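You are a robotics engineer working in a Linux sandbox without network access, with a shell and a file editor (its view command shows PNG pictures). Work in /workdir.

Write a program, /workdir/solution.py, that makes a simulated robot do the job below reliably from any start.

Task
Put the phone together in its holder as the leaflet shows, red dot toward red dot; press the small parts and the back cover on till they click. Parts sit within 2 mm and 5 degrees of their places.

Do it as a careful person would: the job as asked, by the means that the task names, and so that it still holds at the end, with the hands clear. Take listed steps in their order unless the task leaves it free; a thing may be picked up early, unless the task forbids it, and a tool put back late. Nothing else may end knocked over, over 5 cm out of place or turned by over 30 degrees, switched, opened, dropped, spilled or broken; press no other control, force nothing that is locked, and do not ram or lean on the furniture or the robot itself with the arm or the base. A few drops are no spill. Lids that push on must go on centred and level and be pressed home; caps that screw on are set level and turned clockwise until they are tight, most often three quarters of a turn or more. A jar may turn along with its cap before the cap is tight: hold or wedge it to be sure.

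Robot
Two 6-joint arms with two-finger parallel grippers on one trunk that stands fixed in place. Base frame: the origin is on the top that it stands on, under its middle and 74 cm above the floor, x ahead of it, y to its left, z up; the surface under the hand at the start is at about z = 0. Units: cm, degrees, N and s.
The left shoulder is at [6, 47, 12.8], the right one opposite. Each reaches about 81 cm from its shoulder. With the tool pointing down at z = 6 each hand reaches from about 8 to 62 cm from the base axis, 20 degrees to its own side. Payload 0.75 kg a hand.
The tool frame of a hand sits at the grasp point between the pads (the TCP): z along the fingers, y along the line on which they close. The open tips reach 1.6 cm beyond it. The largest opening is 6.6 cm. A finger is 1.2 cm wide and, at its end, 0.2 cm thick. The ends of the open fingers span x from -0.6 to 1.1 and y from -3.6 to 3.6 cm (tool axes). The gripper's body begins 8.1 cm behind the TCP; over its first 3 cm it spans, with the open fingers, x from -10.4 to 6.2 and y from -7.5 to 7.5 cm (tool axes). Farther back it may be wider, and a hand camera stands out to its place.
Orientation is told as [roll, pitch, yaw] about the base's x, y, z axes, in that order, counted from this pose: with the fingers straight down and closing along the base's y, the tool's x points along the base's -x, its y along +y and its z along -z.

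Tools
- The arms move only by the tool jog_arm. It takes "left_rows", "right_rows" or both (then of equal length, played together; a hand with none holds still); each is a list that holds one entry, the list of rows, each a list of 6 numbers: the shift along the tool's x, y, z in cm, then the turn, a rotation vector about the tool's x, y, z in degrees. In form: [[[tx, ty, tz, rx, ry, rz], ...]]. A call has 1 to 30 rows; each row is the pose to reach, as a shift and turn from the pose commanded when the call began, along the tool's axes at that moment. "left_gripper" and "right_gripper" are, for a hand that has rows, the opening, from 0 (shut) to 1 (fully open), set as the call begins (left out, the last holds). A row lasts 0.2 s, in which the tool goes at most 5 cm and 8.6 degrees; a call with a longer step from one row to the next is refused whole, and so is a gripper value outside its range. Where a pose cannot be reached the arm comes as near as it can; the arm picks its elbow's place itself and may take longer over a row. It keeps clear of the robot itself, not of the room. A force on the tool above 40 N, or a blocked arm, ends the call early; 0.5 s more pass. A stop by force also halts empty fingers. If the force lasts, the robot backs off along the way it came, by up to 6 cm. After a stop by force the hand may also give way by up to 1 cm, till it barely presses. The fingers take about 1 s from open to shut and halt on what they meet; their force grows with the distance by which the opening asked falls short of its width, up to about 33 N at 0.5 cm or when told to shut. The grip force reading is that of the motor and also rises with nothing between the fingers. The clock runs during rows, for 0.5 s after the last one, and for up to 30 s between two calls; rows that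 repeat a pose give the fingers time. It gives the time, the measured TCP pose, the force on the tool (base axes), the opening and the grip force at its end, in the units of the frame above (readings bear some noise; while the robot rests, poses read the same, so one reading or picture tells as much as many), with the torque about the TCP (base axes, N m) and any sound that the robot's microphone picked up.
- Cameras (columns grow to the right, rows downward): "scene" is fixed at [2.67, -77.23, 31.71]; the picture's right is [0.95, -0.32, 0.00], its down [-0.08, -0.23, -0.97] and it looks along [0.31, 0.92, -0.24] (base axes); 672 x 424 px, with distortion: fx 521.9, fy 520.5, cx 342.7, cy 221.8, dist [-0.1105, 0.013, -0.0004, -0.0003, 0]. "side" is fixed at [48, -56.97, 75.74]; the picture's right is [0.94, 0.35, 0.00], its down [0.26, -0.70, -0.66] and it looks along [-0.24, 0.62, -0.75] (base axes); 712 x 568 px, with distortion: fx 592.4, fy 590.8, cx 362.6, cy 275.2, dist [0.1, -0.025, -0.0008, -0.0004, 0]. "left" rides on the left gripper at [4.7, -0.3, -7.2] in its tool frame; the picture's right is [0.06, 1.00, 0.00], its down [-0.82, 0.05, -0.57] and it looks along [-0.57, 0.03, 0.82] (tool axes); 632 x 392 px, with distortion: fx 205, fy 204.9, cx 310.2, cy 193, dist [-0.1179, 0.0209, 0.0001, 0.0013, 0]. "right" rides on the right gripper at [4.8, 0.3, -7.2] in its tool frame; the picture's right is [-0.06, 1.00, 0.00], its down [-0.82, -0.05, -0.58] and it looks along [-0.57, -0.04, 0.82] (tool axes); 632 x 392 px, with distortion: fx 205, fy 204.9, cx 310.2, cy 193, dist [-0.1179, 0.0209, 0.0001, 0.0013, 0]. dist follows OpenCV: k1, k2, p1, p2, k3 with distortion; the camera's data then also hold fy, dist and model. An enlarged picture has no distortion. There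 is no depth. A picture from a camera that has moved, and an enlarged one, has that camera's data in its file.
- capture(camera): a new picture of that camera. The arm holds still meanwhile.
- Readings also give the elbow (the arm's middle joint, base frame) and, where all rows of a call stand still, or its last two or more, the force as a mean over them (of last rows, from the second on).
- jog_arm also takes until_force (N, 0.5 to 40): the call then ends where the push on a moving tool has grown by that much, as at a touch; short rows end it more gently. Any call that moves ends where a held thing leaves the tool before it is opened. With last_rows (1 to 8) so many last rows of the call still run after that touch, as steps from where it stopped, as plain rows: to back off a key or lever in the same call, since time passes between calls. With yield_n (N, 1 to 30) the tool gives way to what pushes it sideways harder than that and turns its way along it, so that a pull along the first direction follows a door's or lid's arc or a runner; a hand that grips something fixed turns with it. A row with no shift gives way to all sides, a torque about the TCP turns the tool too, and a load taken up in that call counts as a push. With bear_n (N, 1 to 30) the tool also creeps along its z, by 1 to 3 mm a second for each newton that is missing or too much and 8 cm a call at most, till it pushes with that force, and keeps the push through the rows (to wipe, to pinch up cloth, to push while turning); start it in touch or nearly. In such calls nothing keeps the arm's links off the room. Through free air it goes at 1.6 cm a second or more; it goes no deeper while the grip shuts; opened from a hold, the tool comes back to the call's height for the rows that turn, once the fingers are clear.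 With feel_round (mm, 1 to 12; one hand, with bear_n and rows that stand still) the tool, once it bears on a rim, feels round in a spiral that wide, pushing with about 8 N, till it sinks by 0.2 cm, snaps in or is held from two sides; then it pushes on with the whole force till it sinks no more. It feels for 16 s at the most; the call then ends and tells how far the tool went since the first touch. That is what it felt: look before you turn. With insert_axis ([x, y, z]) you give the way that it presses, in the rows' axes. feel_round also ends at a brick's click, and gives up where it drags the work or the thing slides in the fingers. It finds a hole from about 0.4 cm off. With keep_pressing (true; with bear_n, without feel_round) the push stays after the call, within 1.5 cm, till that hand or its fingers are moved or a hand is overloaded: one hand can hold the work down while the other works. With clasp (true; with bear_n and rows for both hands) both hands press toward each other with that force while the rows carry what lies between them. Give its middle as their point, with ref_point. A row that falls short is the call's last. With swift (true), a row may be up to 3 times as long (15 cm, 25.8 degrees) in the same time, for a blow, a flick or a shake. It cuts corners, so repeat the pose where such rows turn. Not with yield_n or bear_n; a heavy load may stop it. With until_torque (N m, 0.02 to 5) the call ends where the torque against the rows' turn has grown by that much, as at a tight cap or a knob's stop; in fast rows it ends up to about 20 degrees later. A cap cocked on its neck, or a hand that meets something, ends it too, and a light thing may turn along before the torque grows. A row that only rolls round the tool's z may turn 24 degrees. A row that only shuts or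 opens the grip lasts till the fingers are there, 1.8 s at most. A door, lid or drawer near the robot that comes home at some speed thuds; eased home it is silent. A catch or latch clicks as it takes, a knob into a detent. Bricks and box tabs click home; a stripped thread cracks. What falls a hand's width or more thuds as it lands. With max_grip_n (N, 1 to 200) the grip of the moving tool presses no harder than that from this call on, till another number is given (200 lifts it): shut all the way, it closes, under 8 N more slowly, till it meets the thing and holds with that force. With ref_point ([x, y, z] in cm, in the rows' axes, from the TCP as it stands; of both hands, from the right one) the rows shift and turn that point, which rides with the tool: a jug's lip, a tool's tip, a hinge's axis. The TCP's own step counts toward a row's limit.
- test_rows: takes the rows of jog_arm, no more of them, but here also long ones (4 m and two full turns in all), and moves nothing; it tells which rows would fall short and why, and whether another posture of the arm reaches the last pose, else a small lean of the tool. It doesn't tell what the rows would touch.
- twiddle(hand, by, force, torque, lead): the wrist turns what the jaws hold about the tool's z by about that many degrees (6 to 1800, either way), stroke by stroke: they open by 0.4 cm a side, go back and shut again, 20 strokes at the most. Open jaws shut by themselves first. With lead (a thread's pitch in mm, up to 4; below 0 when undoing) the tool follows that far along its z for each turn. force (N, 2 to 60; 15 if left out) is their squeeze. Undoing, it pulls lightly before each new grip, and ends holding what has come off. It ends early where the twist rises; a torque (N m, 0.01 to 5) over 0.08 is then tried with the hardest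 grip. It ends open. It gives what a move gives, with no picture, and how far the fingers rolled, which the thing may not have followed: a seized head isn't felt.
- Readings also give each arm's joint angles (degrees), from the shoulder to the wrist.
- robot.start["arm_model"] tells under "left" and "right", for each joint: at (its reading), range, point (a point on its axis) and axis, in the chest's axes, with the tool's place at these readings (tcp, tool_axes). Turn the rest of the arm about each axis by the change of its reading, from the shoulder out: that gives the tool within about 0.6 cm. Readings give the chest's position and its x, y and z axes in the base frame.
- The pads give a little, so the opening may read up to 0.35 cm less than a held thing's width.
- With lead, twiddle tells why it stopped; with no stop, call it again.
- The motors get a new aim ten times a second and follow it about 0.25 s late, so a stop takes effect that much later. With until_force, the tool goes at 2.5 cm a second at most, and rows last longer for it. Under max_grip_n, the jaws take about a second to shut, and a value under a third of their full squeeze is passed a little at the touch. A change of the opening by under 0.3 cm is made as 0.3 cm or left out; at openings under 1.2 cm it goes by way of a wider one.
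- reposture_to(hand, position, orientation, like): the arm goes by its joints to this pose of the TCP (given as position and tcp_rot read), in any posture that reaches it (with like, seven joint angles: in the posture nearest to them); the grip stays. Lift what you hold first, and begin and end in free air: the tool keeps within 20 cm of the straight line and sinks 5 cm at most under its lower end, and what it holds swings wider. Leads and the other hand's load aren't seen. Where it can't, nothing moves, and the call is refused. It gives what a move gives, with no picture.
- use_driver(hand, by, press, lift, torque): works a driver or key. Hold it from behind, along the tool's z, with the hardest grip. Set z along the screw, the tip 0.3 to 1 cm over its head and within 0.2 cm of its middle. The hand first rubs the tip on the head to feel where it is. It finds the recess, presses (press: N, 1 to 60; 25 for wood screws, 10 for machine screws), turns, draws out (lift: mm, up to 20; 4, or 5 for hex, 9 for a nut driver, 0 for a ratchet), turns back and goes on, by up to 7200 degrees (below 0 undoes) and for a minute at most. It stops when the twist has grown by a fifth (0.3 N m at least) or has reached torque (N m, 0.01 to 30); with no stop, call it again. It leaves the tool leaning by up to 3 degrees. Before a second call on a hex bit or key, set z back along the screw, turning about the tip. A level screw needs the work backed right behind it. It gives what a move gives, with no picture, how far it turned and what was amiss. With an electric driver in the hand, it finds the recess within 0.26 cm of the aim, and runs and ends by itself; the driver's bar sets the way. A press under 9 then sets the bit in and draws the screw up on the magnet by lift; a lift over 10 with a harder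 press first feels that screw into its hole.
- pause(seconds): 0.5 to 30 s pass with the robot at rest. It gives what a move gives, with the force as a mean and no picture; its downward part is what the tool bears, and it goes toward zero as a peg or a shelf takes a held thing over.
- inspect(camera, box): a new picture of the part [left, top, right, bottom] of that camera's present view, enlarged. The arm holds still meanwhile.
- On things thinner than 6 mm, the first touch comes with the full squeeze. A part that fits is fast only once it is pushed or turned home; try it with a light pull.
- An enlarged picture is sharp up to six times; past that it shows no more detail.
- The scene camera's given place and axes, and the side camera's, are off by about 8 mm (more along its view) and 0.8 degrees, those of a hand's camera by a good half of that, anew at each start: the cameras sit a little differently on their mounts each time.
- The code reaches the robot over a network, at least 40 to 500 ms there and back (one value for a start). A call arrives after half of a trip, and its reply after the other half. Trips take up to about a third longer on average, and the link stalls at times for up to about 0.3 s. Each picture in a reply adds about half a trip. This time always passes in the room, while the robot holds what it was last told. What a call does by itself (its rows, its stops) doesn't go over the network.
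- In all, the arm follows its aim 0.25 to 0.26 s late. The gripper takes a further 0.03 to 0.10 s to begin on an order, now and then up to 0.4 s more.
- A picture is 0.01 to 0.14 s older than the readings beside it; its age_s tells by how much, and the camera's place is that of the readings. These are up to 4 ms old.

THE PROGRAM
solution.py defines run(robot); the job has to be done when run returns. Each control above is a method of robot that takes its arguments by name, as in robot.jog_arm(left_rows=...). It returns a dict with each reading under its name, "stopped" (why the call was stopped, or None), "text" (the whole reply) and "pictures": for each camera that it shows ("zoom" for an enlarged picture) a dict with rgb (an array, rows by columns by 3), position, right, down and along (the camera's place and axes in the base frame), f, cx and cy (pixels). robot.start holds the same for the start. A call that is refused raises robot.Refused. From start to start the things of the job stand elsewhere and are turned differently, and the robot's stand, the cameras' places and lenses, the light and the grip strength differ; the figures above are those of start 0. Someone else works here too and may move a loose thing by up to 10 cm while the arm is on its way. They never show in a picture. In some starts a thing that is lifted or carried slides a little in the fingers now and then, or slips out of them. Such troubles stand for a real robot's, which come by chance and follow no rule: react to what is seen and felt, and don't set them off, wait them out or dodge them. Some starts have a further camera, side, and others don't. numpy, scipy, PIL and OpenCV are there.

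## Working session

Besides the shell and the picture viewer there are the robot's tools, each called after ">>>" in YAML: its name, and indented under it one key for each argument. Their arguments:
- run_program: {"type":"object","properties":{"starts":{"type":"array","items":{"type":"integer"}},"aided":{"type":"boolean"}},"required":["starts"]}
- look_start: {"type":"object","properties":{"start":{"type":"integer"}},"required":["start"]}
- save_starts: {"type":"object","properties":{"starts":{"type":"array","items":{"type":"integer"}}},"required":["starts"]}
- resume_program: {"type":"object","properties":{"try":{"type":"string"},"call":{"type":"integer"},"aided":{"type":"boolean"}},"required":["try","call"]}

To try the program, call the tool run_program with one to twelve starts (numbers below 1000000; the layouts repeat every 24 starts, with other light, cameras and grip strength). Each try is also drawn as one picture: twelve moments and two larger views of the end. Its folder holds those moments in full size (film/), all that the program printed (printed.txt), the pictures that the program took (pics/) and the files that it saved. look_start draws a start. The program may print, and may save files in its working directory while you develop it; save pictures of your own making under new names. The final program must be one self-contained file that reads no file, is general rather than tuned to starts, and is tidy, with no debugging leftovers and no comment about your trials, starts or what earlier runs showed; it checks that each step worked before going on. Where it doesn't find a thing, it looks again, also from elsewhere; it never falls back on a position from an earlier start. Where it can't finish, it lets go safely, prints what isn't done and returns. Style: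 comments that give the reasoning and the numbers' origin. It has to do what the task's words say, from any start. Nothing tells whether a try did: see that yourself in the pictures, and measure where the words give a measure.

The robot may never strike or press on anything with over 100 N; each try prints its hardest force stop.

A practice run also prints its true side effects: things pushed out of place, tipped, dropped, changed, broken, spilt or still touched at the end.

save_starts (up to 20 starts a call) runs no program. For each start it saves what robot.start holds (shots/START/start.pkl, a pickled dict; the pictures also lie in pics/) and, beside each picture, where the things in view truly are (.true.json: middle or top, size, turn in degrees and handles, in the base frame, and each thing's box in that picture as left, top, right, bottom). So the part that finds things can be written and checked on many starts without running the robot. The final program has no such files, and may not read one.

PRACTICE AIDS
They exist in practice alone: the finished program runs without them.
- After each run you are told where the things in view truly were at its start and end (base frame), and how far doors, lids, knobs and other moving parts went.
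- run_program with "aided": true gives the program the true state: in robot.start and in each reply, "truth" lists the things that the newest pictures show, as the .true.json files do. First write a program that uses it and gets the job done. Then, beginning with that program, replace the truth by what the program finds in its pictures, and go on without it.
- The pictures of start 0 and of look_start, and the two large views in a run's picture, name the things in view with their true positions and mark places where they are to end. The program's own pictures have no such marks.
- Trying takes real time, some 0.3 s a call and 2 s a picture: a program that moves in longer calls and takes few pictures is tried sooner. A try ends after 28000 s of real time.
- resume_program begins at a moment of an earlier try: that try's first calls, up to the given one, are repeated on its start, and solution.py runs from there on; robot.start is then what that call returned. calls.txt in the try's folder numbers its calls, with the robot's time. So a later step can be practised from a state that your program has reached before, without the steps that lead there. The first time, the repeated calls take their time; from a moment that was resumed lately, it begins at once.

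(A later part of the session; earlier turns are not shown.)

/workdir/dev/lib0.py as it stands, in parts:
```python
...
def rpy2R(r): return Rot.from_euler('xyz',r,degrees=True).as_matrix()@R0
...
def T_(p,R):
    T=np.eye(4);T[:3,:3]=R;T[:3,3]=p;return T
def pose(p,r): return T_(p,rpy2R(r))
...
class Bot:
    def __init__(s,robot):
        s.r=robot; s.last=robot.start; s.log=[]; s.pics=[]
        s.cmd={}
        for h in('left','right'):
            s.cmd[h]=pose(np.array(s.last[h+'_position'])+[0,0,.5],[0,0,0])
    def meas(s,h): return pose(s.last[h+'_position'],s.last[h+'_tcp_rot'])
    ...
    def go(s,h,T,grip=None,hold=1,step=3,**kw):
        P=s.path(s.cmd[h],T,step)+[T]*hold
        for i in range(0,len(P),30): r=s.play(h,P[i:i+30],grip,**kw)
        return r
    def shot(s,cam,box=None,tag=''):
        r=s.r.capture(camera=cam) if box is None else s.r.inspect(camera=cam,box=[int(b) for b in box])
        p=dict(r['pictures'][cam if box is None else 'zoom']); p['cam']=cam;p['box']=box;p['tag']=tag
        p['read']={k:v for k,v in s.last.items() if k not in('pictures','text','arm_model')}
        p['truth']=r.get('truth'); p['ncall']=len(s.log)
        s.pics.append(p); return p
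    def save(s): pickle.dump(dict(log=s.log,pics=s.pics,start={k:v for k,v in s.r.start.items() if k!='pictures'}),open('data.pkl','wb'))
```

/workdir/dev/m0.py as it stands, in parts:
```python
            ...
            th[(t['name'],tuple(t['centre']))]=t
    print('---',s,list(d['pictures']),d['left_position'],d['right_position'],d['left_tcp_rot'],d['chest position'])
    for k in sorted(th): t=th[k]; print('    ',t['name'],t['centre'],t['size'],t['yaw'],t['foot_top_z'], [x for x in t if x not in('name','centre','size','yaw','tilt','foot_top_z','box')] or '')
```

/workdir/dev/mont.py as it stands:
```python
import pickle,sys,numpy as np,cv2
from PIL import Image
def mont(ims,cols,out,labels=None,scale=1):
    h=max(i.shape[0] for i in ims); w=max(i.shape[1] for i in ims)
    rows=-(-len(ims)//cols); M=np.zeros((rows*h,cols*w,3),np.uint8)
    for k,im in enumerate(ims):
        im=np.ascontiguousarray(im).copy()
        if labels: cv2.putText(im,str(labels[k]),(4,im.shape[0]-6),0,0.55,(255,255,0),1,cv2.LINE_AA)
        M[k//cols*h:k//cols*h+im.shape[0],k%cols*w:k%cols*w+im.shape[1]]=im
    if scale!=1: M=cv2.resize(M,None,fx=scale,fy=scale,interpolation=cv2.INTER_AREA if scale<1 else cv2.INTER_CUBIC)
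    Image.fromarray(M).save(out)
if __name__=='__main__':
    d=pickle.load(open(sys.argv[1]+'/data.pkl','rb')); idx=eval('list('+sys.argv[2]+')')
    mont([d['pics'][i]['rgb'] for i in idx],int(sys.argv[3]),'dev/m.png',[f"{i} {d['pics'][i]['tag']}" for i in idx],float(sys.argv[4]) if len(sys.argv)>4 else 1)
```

View /workdir/dev/m.png

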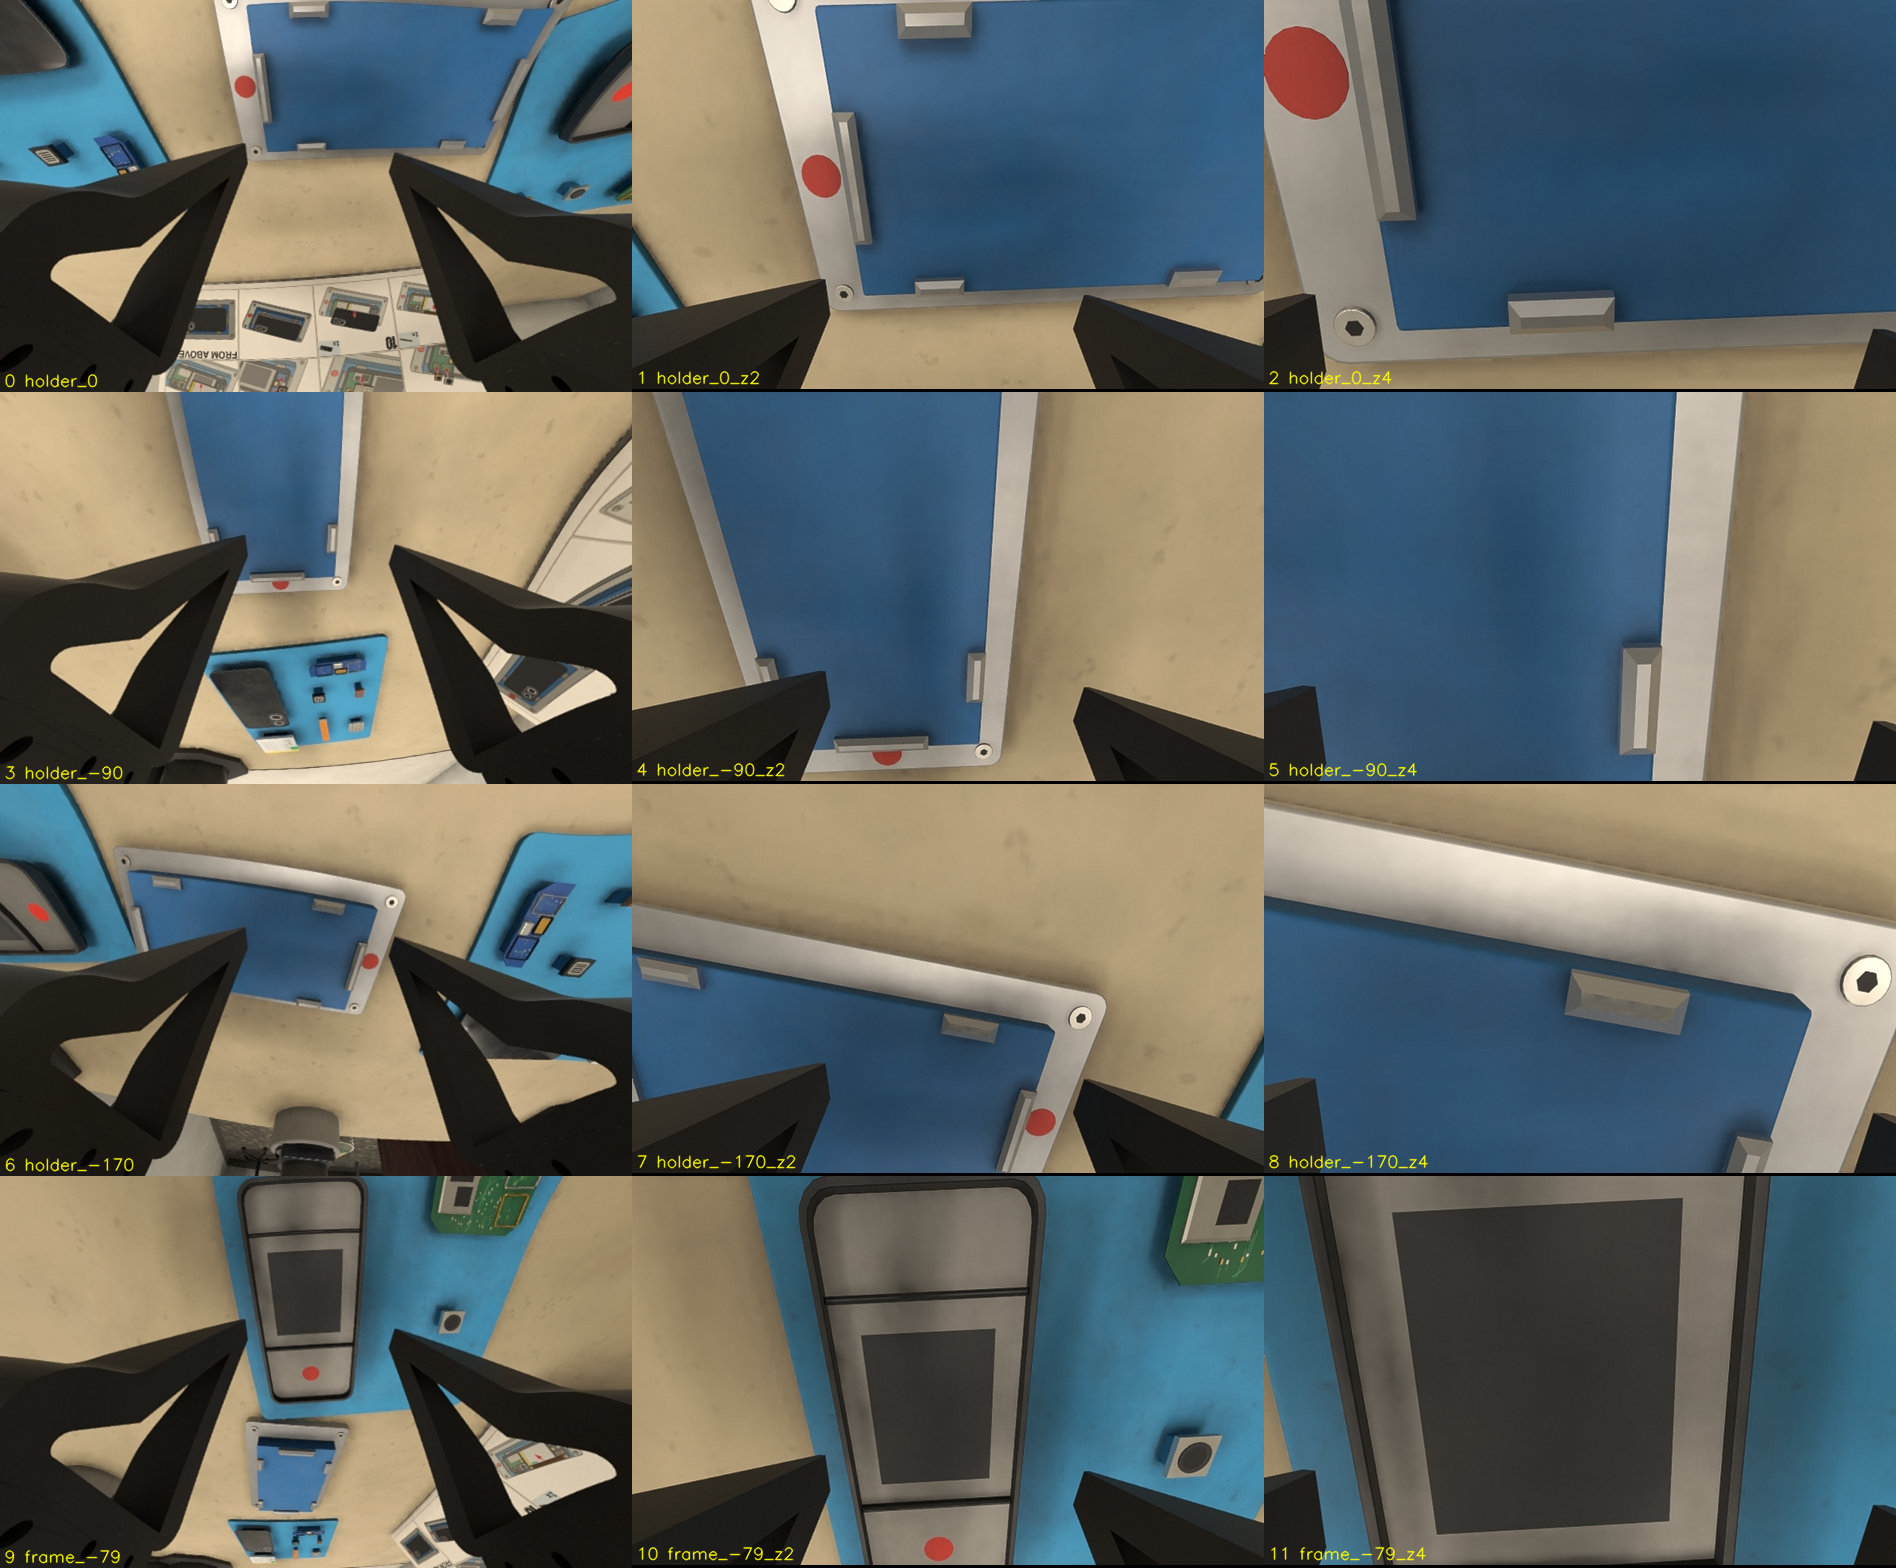

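```bash
cd /workdir; python3 dev/mont.py runs/006_start0 "[14,17,20,23,29,32,38,41,43,48,49,51]" 3
```

```text
(no output)
```

View /workdir/dev/m.png

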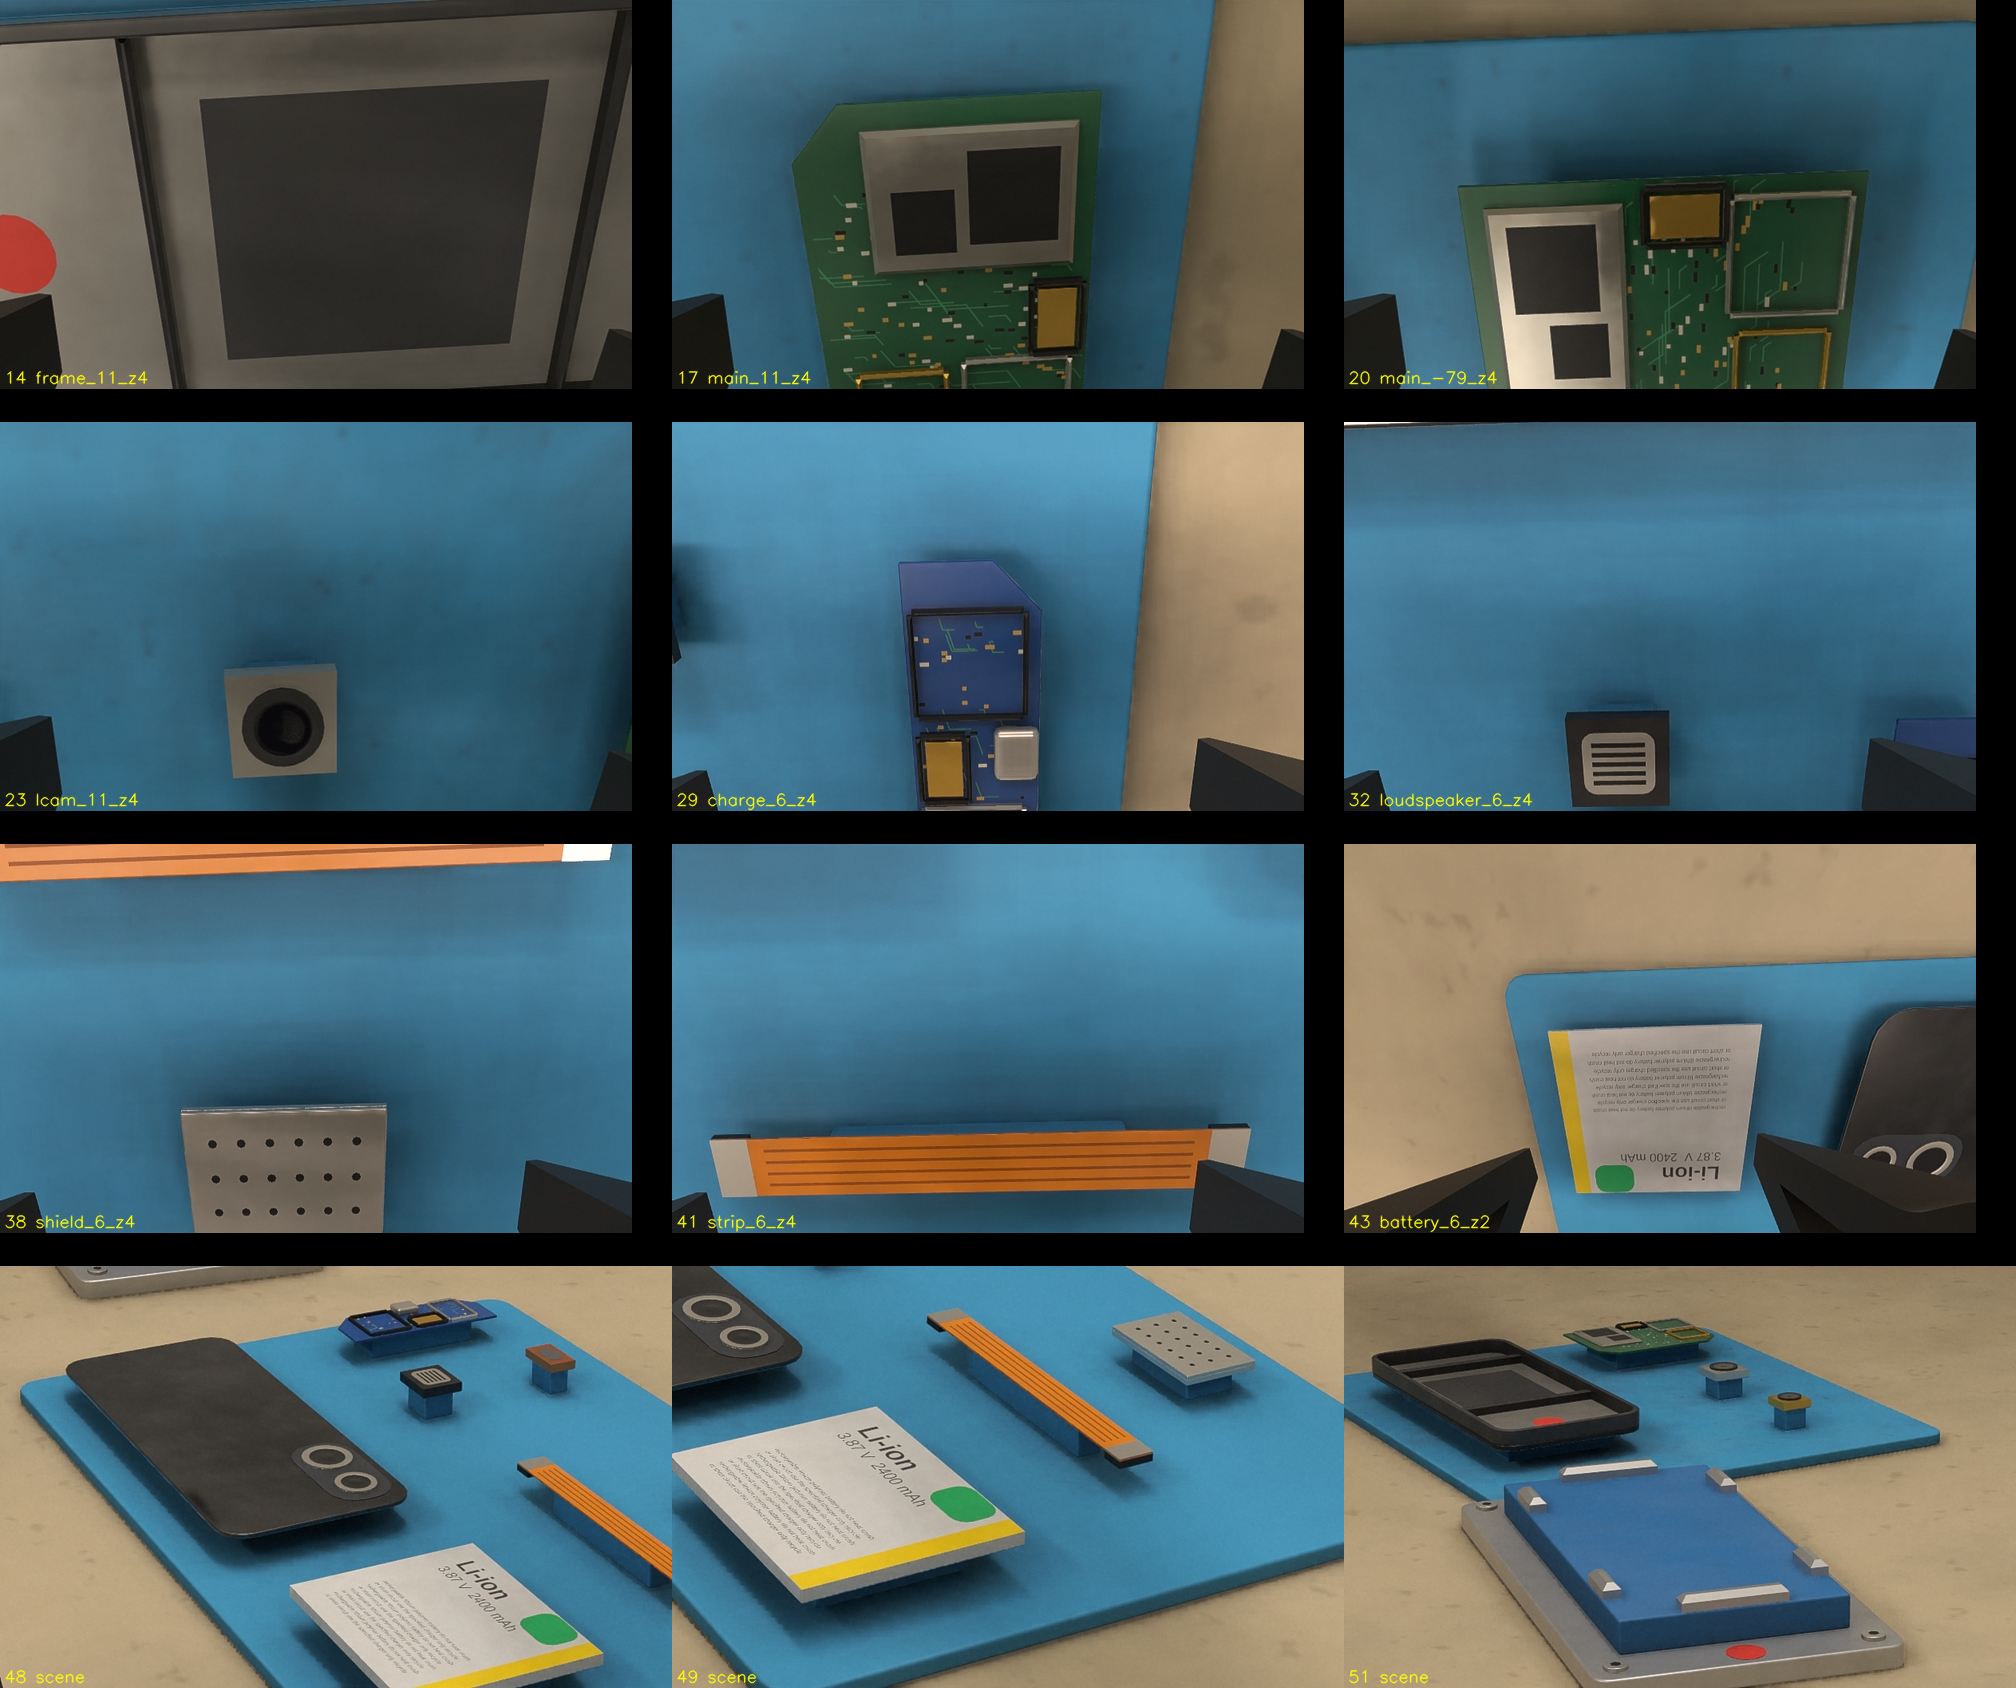

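```bash
cd /workdir; cat > dev/rect.py <<'E'
import json,numpy as np,cv2
from PIL import Image
def rect(im,cam,c,yaw,z,xr,yr,s,grid=True,Tc=None):
    xs=np.arange(xr[0],xr[1],1/s); ys=np.arange(yr[1],yr[0],-1/s)
    X,Y=np.meshgrid(xs,ys); a=np.radians(yaw)
    P=np.stack([c[0]+X*np.cos(a)-Y*np.sin(a),c[1]+X*np.sin(a)+Y*np.cos(a),z+0*X],-1)
    if Tc is None:
        P=(P-np.array(cam['position']))@np.array([cam['right'],cam['down'],cam['along']]).T
    else: P=(P-Tc[:3,3])@Tc[:3,:3]
    u=P[...,0]/P[...,2]*cam['f']+cam['cx']; v=P[...,1]/P[...,2]*cam['f']+cam['cy']
    o=cv2.remap(im,u.astype('f4'),v.astype('f4'),cv2.INTER_CUBIC)
    o=np.clip((o/255.)**0.75*275,0,255).astype('u1')
    if grid:
        g=o.copy()
        for x in range(int(np.ceil(xr[0])),int(xr[1])+1):
            u=int(round((x-xr[0])*s)); cv2.line(g,(u,0),(u,o.shape[0]),(255,0,255),1); cv2.putText(o,str(x),(u+2,12),0,.45,(255,255,0),1)
        for y in range(int(np.ceil(yr[0])),int(yr[1])+1):
            v=int(round((yr[1]-y)*s)); cv2.line(g,(0,v),(o.shape[1],v),(255,0,255),1); cv2.putText(o,str(y),(2,v-2),0,.45,(255,255,0),1)
        o=cv2.addWeighted(o,.75,g,.25,0)
    return o
if __name__=='__main__':
    L=lambda n:(np.array(Image.open(f'runs/005_start2/pics/{n}_zoom.png'))[...,:3],json.load(open(f'runs/005_start2/pics/{n}_zoom.json')))
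    a=rect(*L('010'),(30.8,2.0),-90,2.0,(-11,11),(-7,7),50)
    b=rect(*L('012'),(31,26.4),-114,1.5,(-11,11),(-11,11),50)
    Image.fromarray(np.vstack([a,b])).save('dev/m.png')
E
python3 dev/rect.py
```

```text
(no output)
```

View /workdir/dev/m.png

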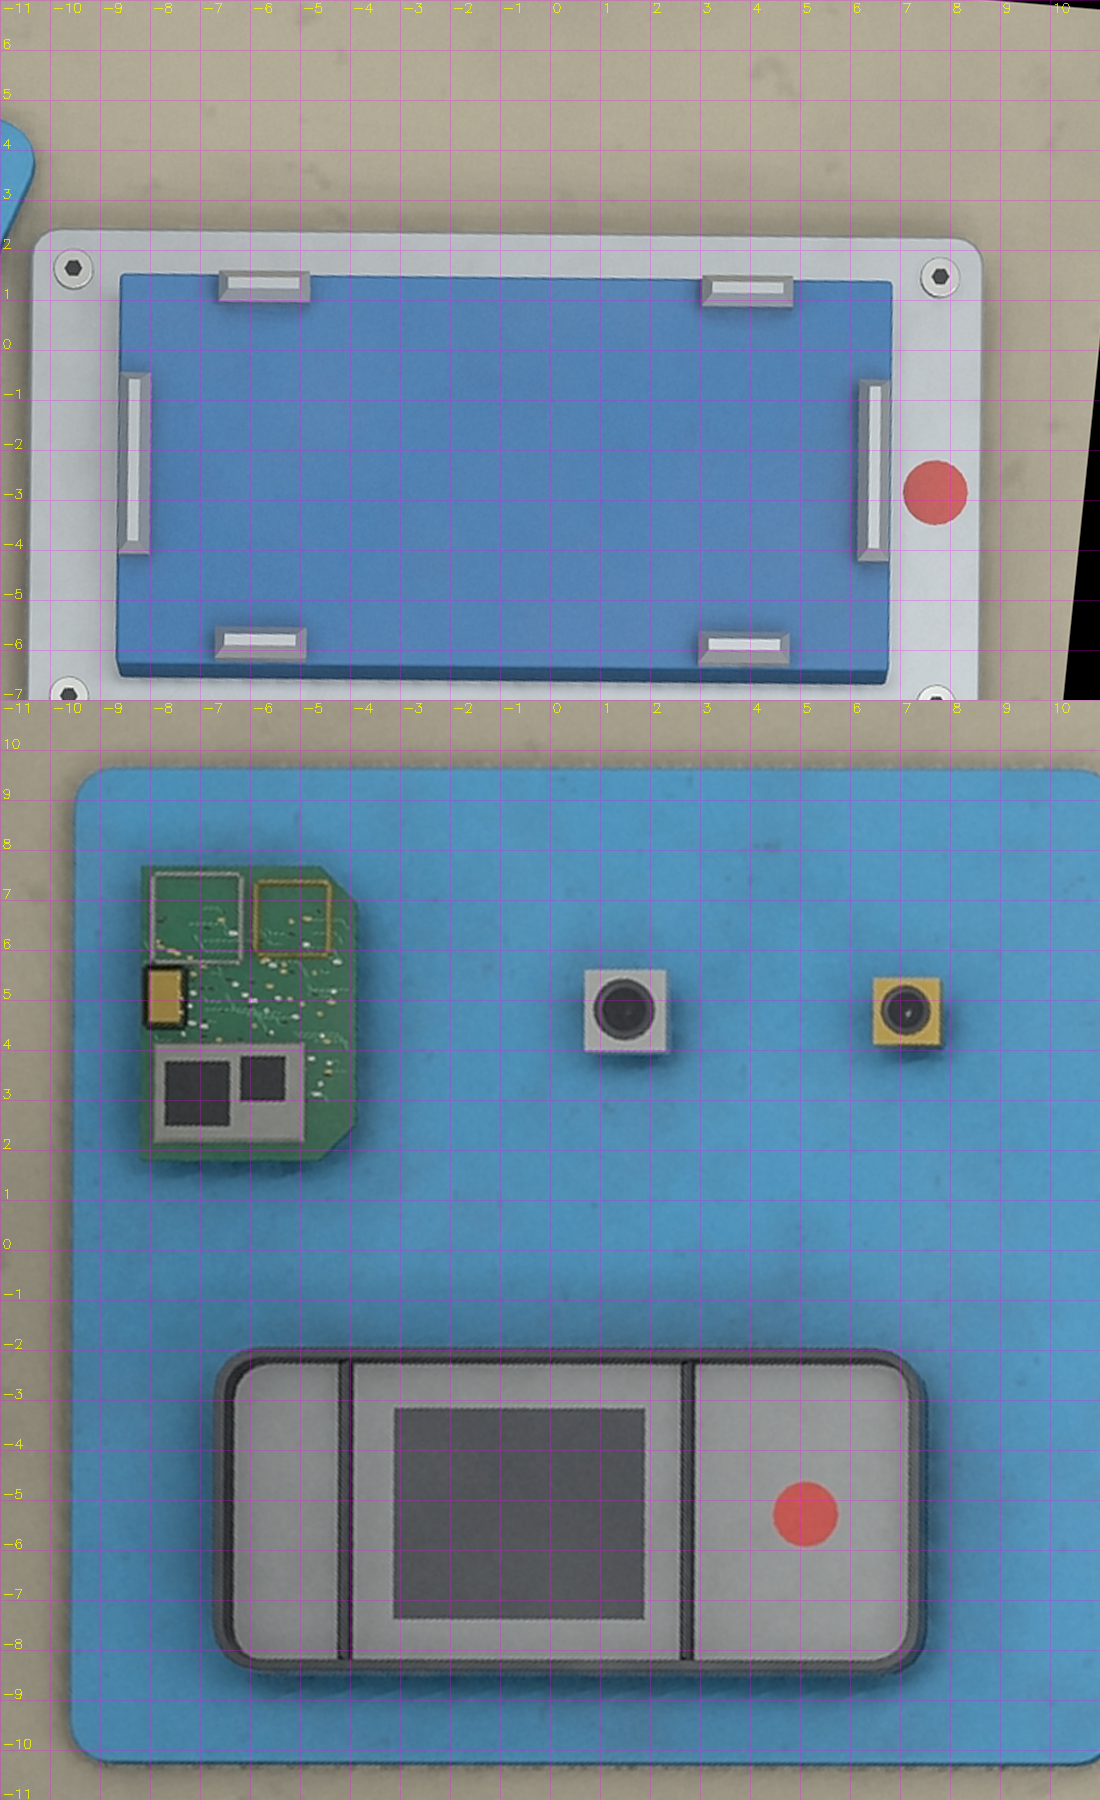

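```bash
cd /workdir; cat > dev/e2.py <<'E'
def proj(p,P):
    q=(np.array(P)-p['position'])@np.array([p['right'],p['down'],p['along']]).T
    return q[0]/q[2]*p['f']+p['cx'],q[1]/q[2]*p['f']+p['cy']
def run(robot):
    b=Bot(robot)
    sc=robot.start['pictures']['scene']
    b.go('right',pose([24,-48,28],[0,0,0]))
    for yaw,g in((-36,0.3),(54,0.3),(54,0.0),(100,0.3)):
        b.go('right',pose([24,-48,28],[0,0,yaw]),g,hold=6)
        u,v=proj(sc,np.array(b.last['right_position'])+[0,0,-.3])
        b.shot('scene',[u-60,v-38,u+60,v+38],f'finger {yaw} {g}')
    b.go('right',pose([30,-48,10],[0,0,0]))
    b.go('left',pose([28,52,10],[0,0,0]))
    for h in('left','right'):
        for g in(1,0.75,0.5,0.25,0.0):
            b.go(h,b.cmd[h],g,hold=6); print(h,g,b.last[h+'_opening'],b.last[h+'_gripper_force'])
            b.shot(h,[205,100,415,230],f'{h} open {g}')
            if g in(1,0.25): b.shot(h,None,f'{h} open {g}')
        b.go(h,b.cmd[h],1,hold=6)
    b.go('right',pose([30,-40,20],[0,0,0]))
    b.go('left',pose([33,5,14],[0,0,0]))
    c=np.array([33.5,5,6.])
    b.go('left',pose(c,[0,0,0]))
    b.shot('left',[135,0,485,217],'step0')
    for ax in range(3):
        for k,d in enumerate([.1]*12+[-.1]*24+[.1]*12):
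            c[ax]+=d
            b.go('left',pose(c,[0,0,0]),hold=0)
            if k%3==2: b.shot('left',[135,0,485,217],f'step {ax} {k}')
    b.save()
E
cat dev/lib0.py dev/e2.py > solution.py
```

```text
(no output)
```

>>> run_program:
  starts: [0]

```text
start 0: the program ran to its end; ended at 215 s after 233 calls; force stops 0; side effects: none; picture: runs/007_start0/film.png
truly, at the start (base frame, cm): phone frame middle [28.1, 29.3, 1.8], turned -79.0 degrees; main board middle [36.6, 37.7, 1.5], turned -79.0 degrees; charging board middle [33.8, -10.2, 1.6], turned -84.0 degrees; phone battery middle [25.6, -30.5, 1.6], turned -84.0 degrees; large camera middle [38.1, 30.3, 1.6], turned -79.0 degrees; small camera middle [39.1, 24.8, 1.6], turned -79.0 degrees; loudspeaker middle [32.0, -15.8, 1.6], turned -84.0 degrees; vibration motor middle [36.8, -15.3, 1.6], turned -84.0 degrees; board shield middle [37.8, -25.9, 1.4], turned -84.0 degrees; connector strip middle [33.0, -26.3, 1.3], turned -84.0 degrees; back cover middle [24.2, -16.8, 1.5], turned -84.0 degrees; blue parts board middle [30.3, -21.4, 0.7], turned -84.0 degrees; blue parts board middle [33.2, 30.4, 0.7], turned -79.0 degrees; leaflet middle [62.0, 4.0, 13.3], turned -87.0 degrees
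truly, at the end (base frame, cm): phone frame middle [28.1, 29.3, 1.8], turned -79.0 degrees; main board middle [36.6, 37.7, 1.5], turned -79.0 degrees; charging board middle [33.8, -10.2, 1.6], turned -84.0 degrees; phone battery middle [25.6, -30.5, 1.6], turned -84.0 degrees; large camera middle [38.1, 30.3, 1.6], turned -79.0 degrees; small camera middle [39.1, 24.8, 1.6], turned -79.0 degrees; loudspeaker middle [32.0, -15.8, 1.6], turned -84.0 degrees; vibration motor middle [36.8, -15.3, 1.6], turned -84.0 degrees; board shield middle [37.8, -25.9, 1.4], turned -84.0 degrees; connector strip middle [33.0, -26.3, 1.3], turned -84.0 degrees; back cover middle [24.2, -16.8, 1.5], turned -84.0 degrees; blue parts board middle [33.2, 30.4, 0.7], turned -79.0 degrees; blue parts board middle [30.3, -21.4, 0.7], turned -84.0 degrees; leaflet middle [62.0, 4.0, 13.3], turned -87.0 degrees
left 1 6.61 0.1
left 0.75 5.02 0.1
left 0.5 3.31 0.0
left 0.25 1.6 0.0
left 0.0 0.0 26.2
right 1 6.61 0.0
right 0.75 5.02 0.1
right 0.5 3.31 0.1
right 0.25 1.71 0.0
right 0.0 0.0 25.6
```

```bash
cd /workdir; python3 dev/mont.py runs/007_start0 "[0,1,2,3,4,9,10,11,17]" 3
```

```text
(no output)
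```

View /workdir/dev/m.png

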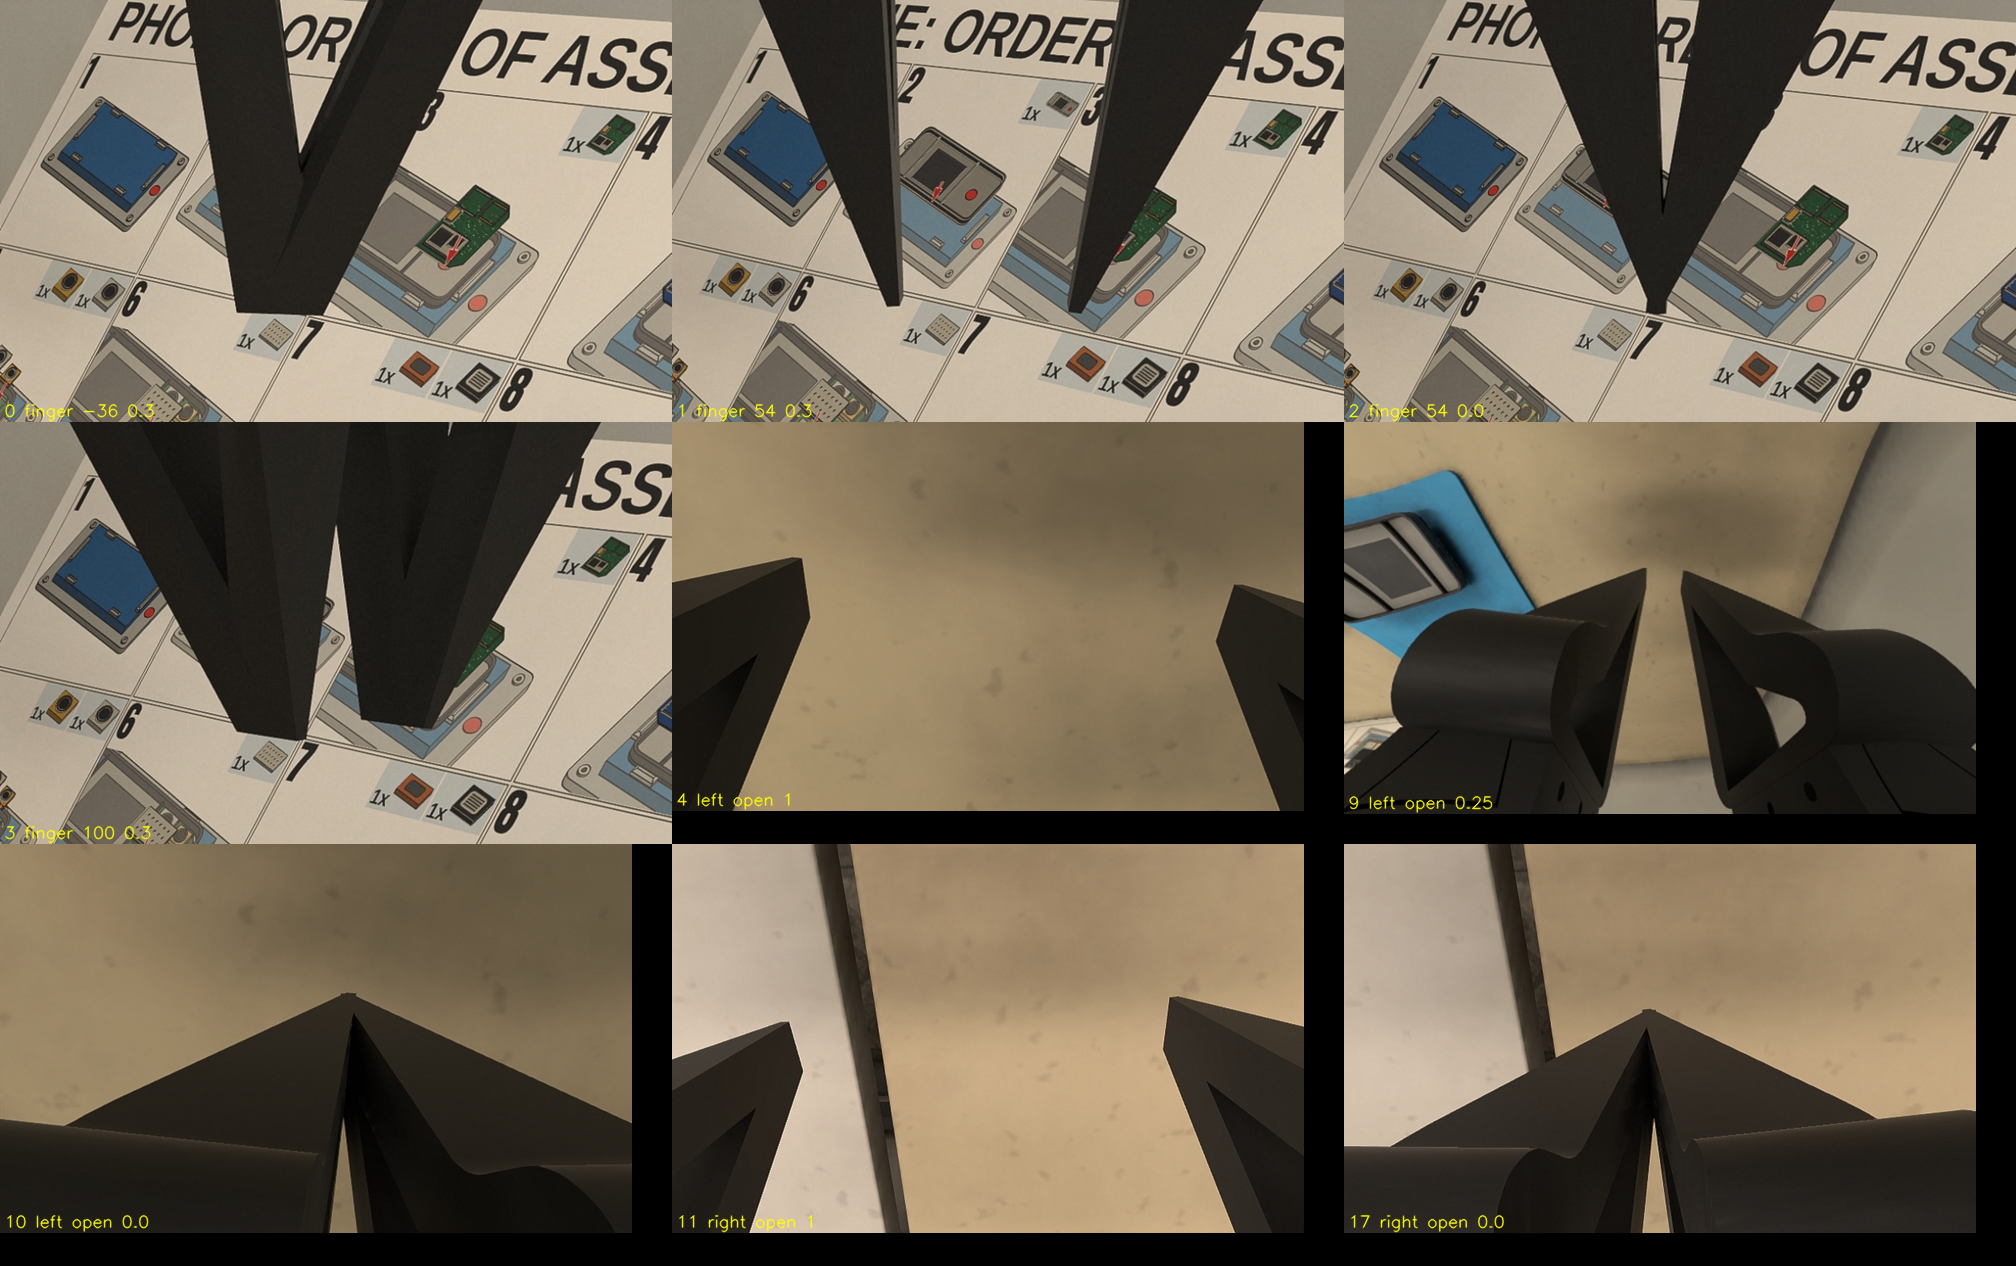

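```bash
cd /workdir; cat > dev/kin.py <<'E'
import numpy as np
from scipy.spatial.transform import Rotation as Rot
from lib0 import *
class Kin:
    def __init__(s,m,chest=(0,0,12.8)):
        k=[0,1,3,4,5,6]; s.at=np.array(m['at'])[k]; s.pt=np.array(m['point'])[k]+chest; s.ax=np.array(m['axis'])[k]; s.ax/=np.linalg.norm(s.ax,axis=1)[:,None]
        s.T0=T_(np.array(m['tcp'])+chest,Rot.from_matrix(np.array(m['tool_axes']).T).as_matrix())
    def fk(s,q,jac=False):
        T=np.eye(4);A=[];P=[]
        for a,p,d in zip(s.ax,s.pt,np.radians(q-s.at)):
            A.append(T[:3,:3]@a);P.append(T[:3,:3]@p+T[:3,3])
            R=Rot.from_rotvec(a*d).as_matrix(); T=T@T_(p-R@p,R)
        T=T@s.T0
        if not jac: return T
        A=np.array(A);P=np.array(P)
        return T,np.vstack([np.cross(A,T[:3,3]-P).T,A.T])*np.pi/180
    def ik(s,T,q):
        q=np.array(q,float)
        for _ in range(20):
            F,J=s.fk(q,True); e=np.r_[T[:3,3]-F[:3,3],Rot.from_matrix(T[:3,:3]@F[:3,:3].T).as_rotvec()]
            q+=np.linalg.solve(J,e)
            if abs(e).max()<1e-6: break
        return q
E
cat > dev/a2.py <<'E'
import pickle,sys; from kin import *
import matplotlib; matplotlib.use('Agg'); import matplotlib.pyplot as plt
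np.set_printoptions(precision=2,suppress=True,linewidth=200)
d=pickle.load(open('../runs/007_start0/data.pkl','rb'))
K=Kin(d['start']['arm_model']['left'])
print(K.T0[:3,:3], rpy2R(d['start']['left_tcp_rot']))
L=d['log'][-145:]
Q=[];C=[];P=[];PC=[];Qr=[]
for l in L:
    r=l['r']; q=np.array(r['left_joint angles'])[[0,1,3,4,5,6]]; M=pose(r['left_position'],r['left_tcp_rot'])
    Qr.append(q);Q.append(K.ik(M,q)); C.append(K.ik(l['cmd'],q)); P.append(M[:3,3]); PC.append(l['cmd'][:3,3])
Q,C,P,PC,Qr=map(np.array,(Q,C,P,PC,Qr)); print((Q-Qr).mean(0),(Q-Qr).std(0))
f,a=plt.subplots(3,3,figsize=(18,11)); a=a.ravel()
for i in range(6): a[i].plot(C[:,i],'.-'); a[i].plot(Q[:,i],'.-'); a[i].set_title(f'joint {i}');a[i].grid()
for i in range(3): a[6+i].plot(PC[:,i],'.-'); a[6+i].plot(P[:,i],'.-');a[6+i].grid()
plt.tight_layout(); plt.savefig('m.png',dpi=80)
print(L[5]['r']['text'])
E
cd dev; python3 a2.py
```

```text
Traceback (most recent call last):
  File "/workdir/dev/a2.py", line 2, in <module>
    import matplotlib; matplotlib.use('Agg'); import matplotlib.pyplot as plt
    ^^^^^^^^^^^^^^^^^
ModuleNotFoundError: No module named 'matplotlib'
```

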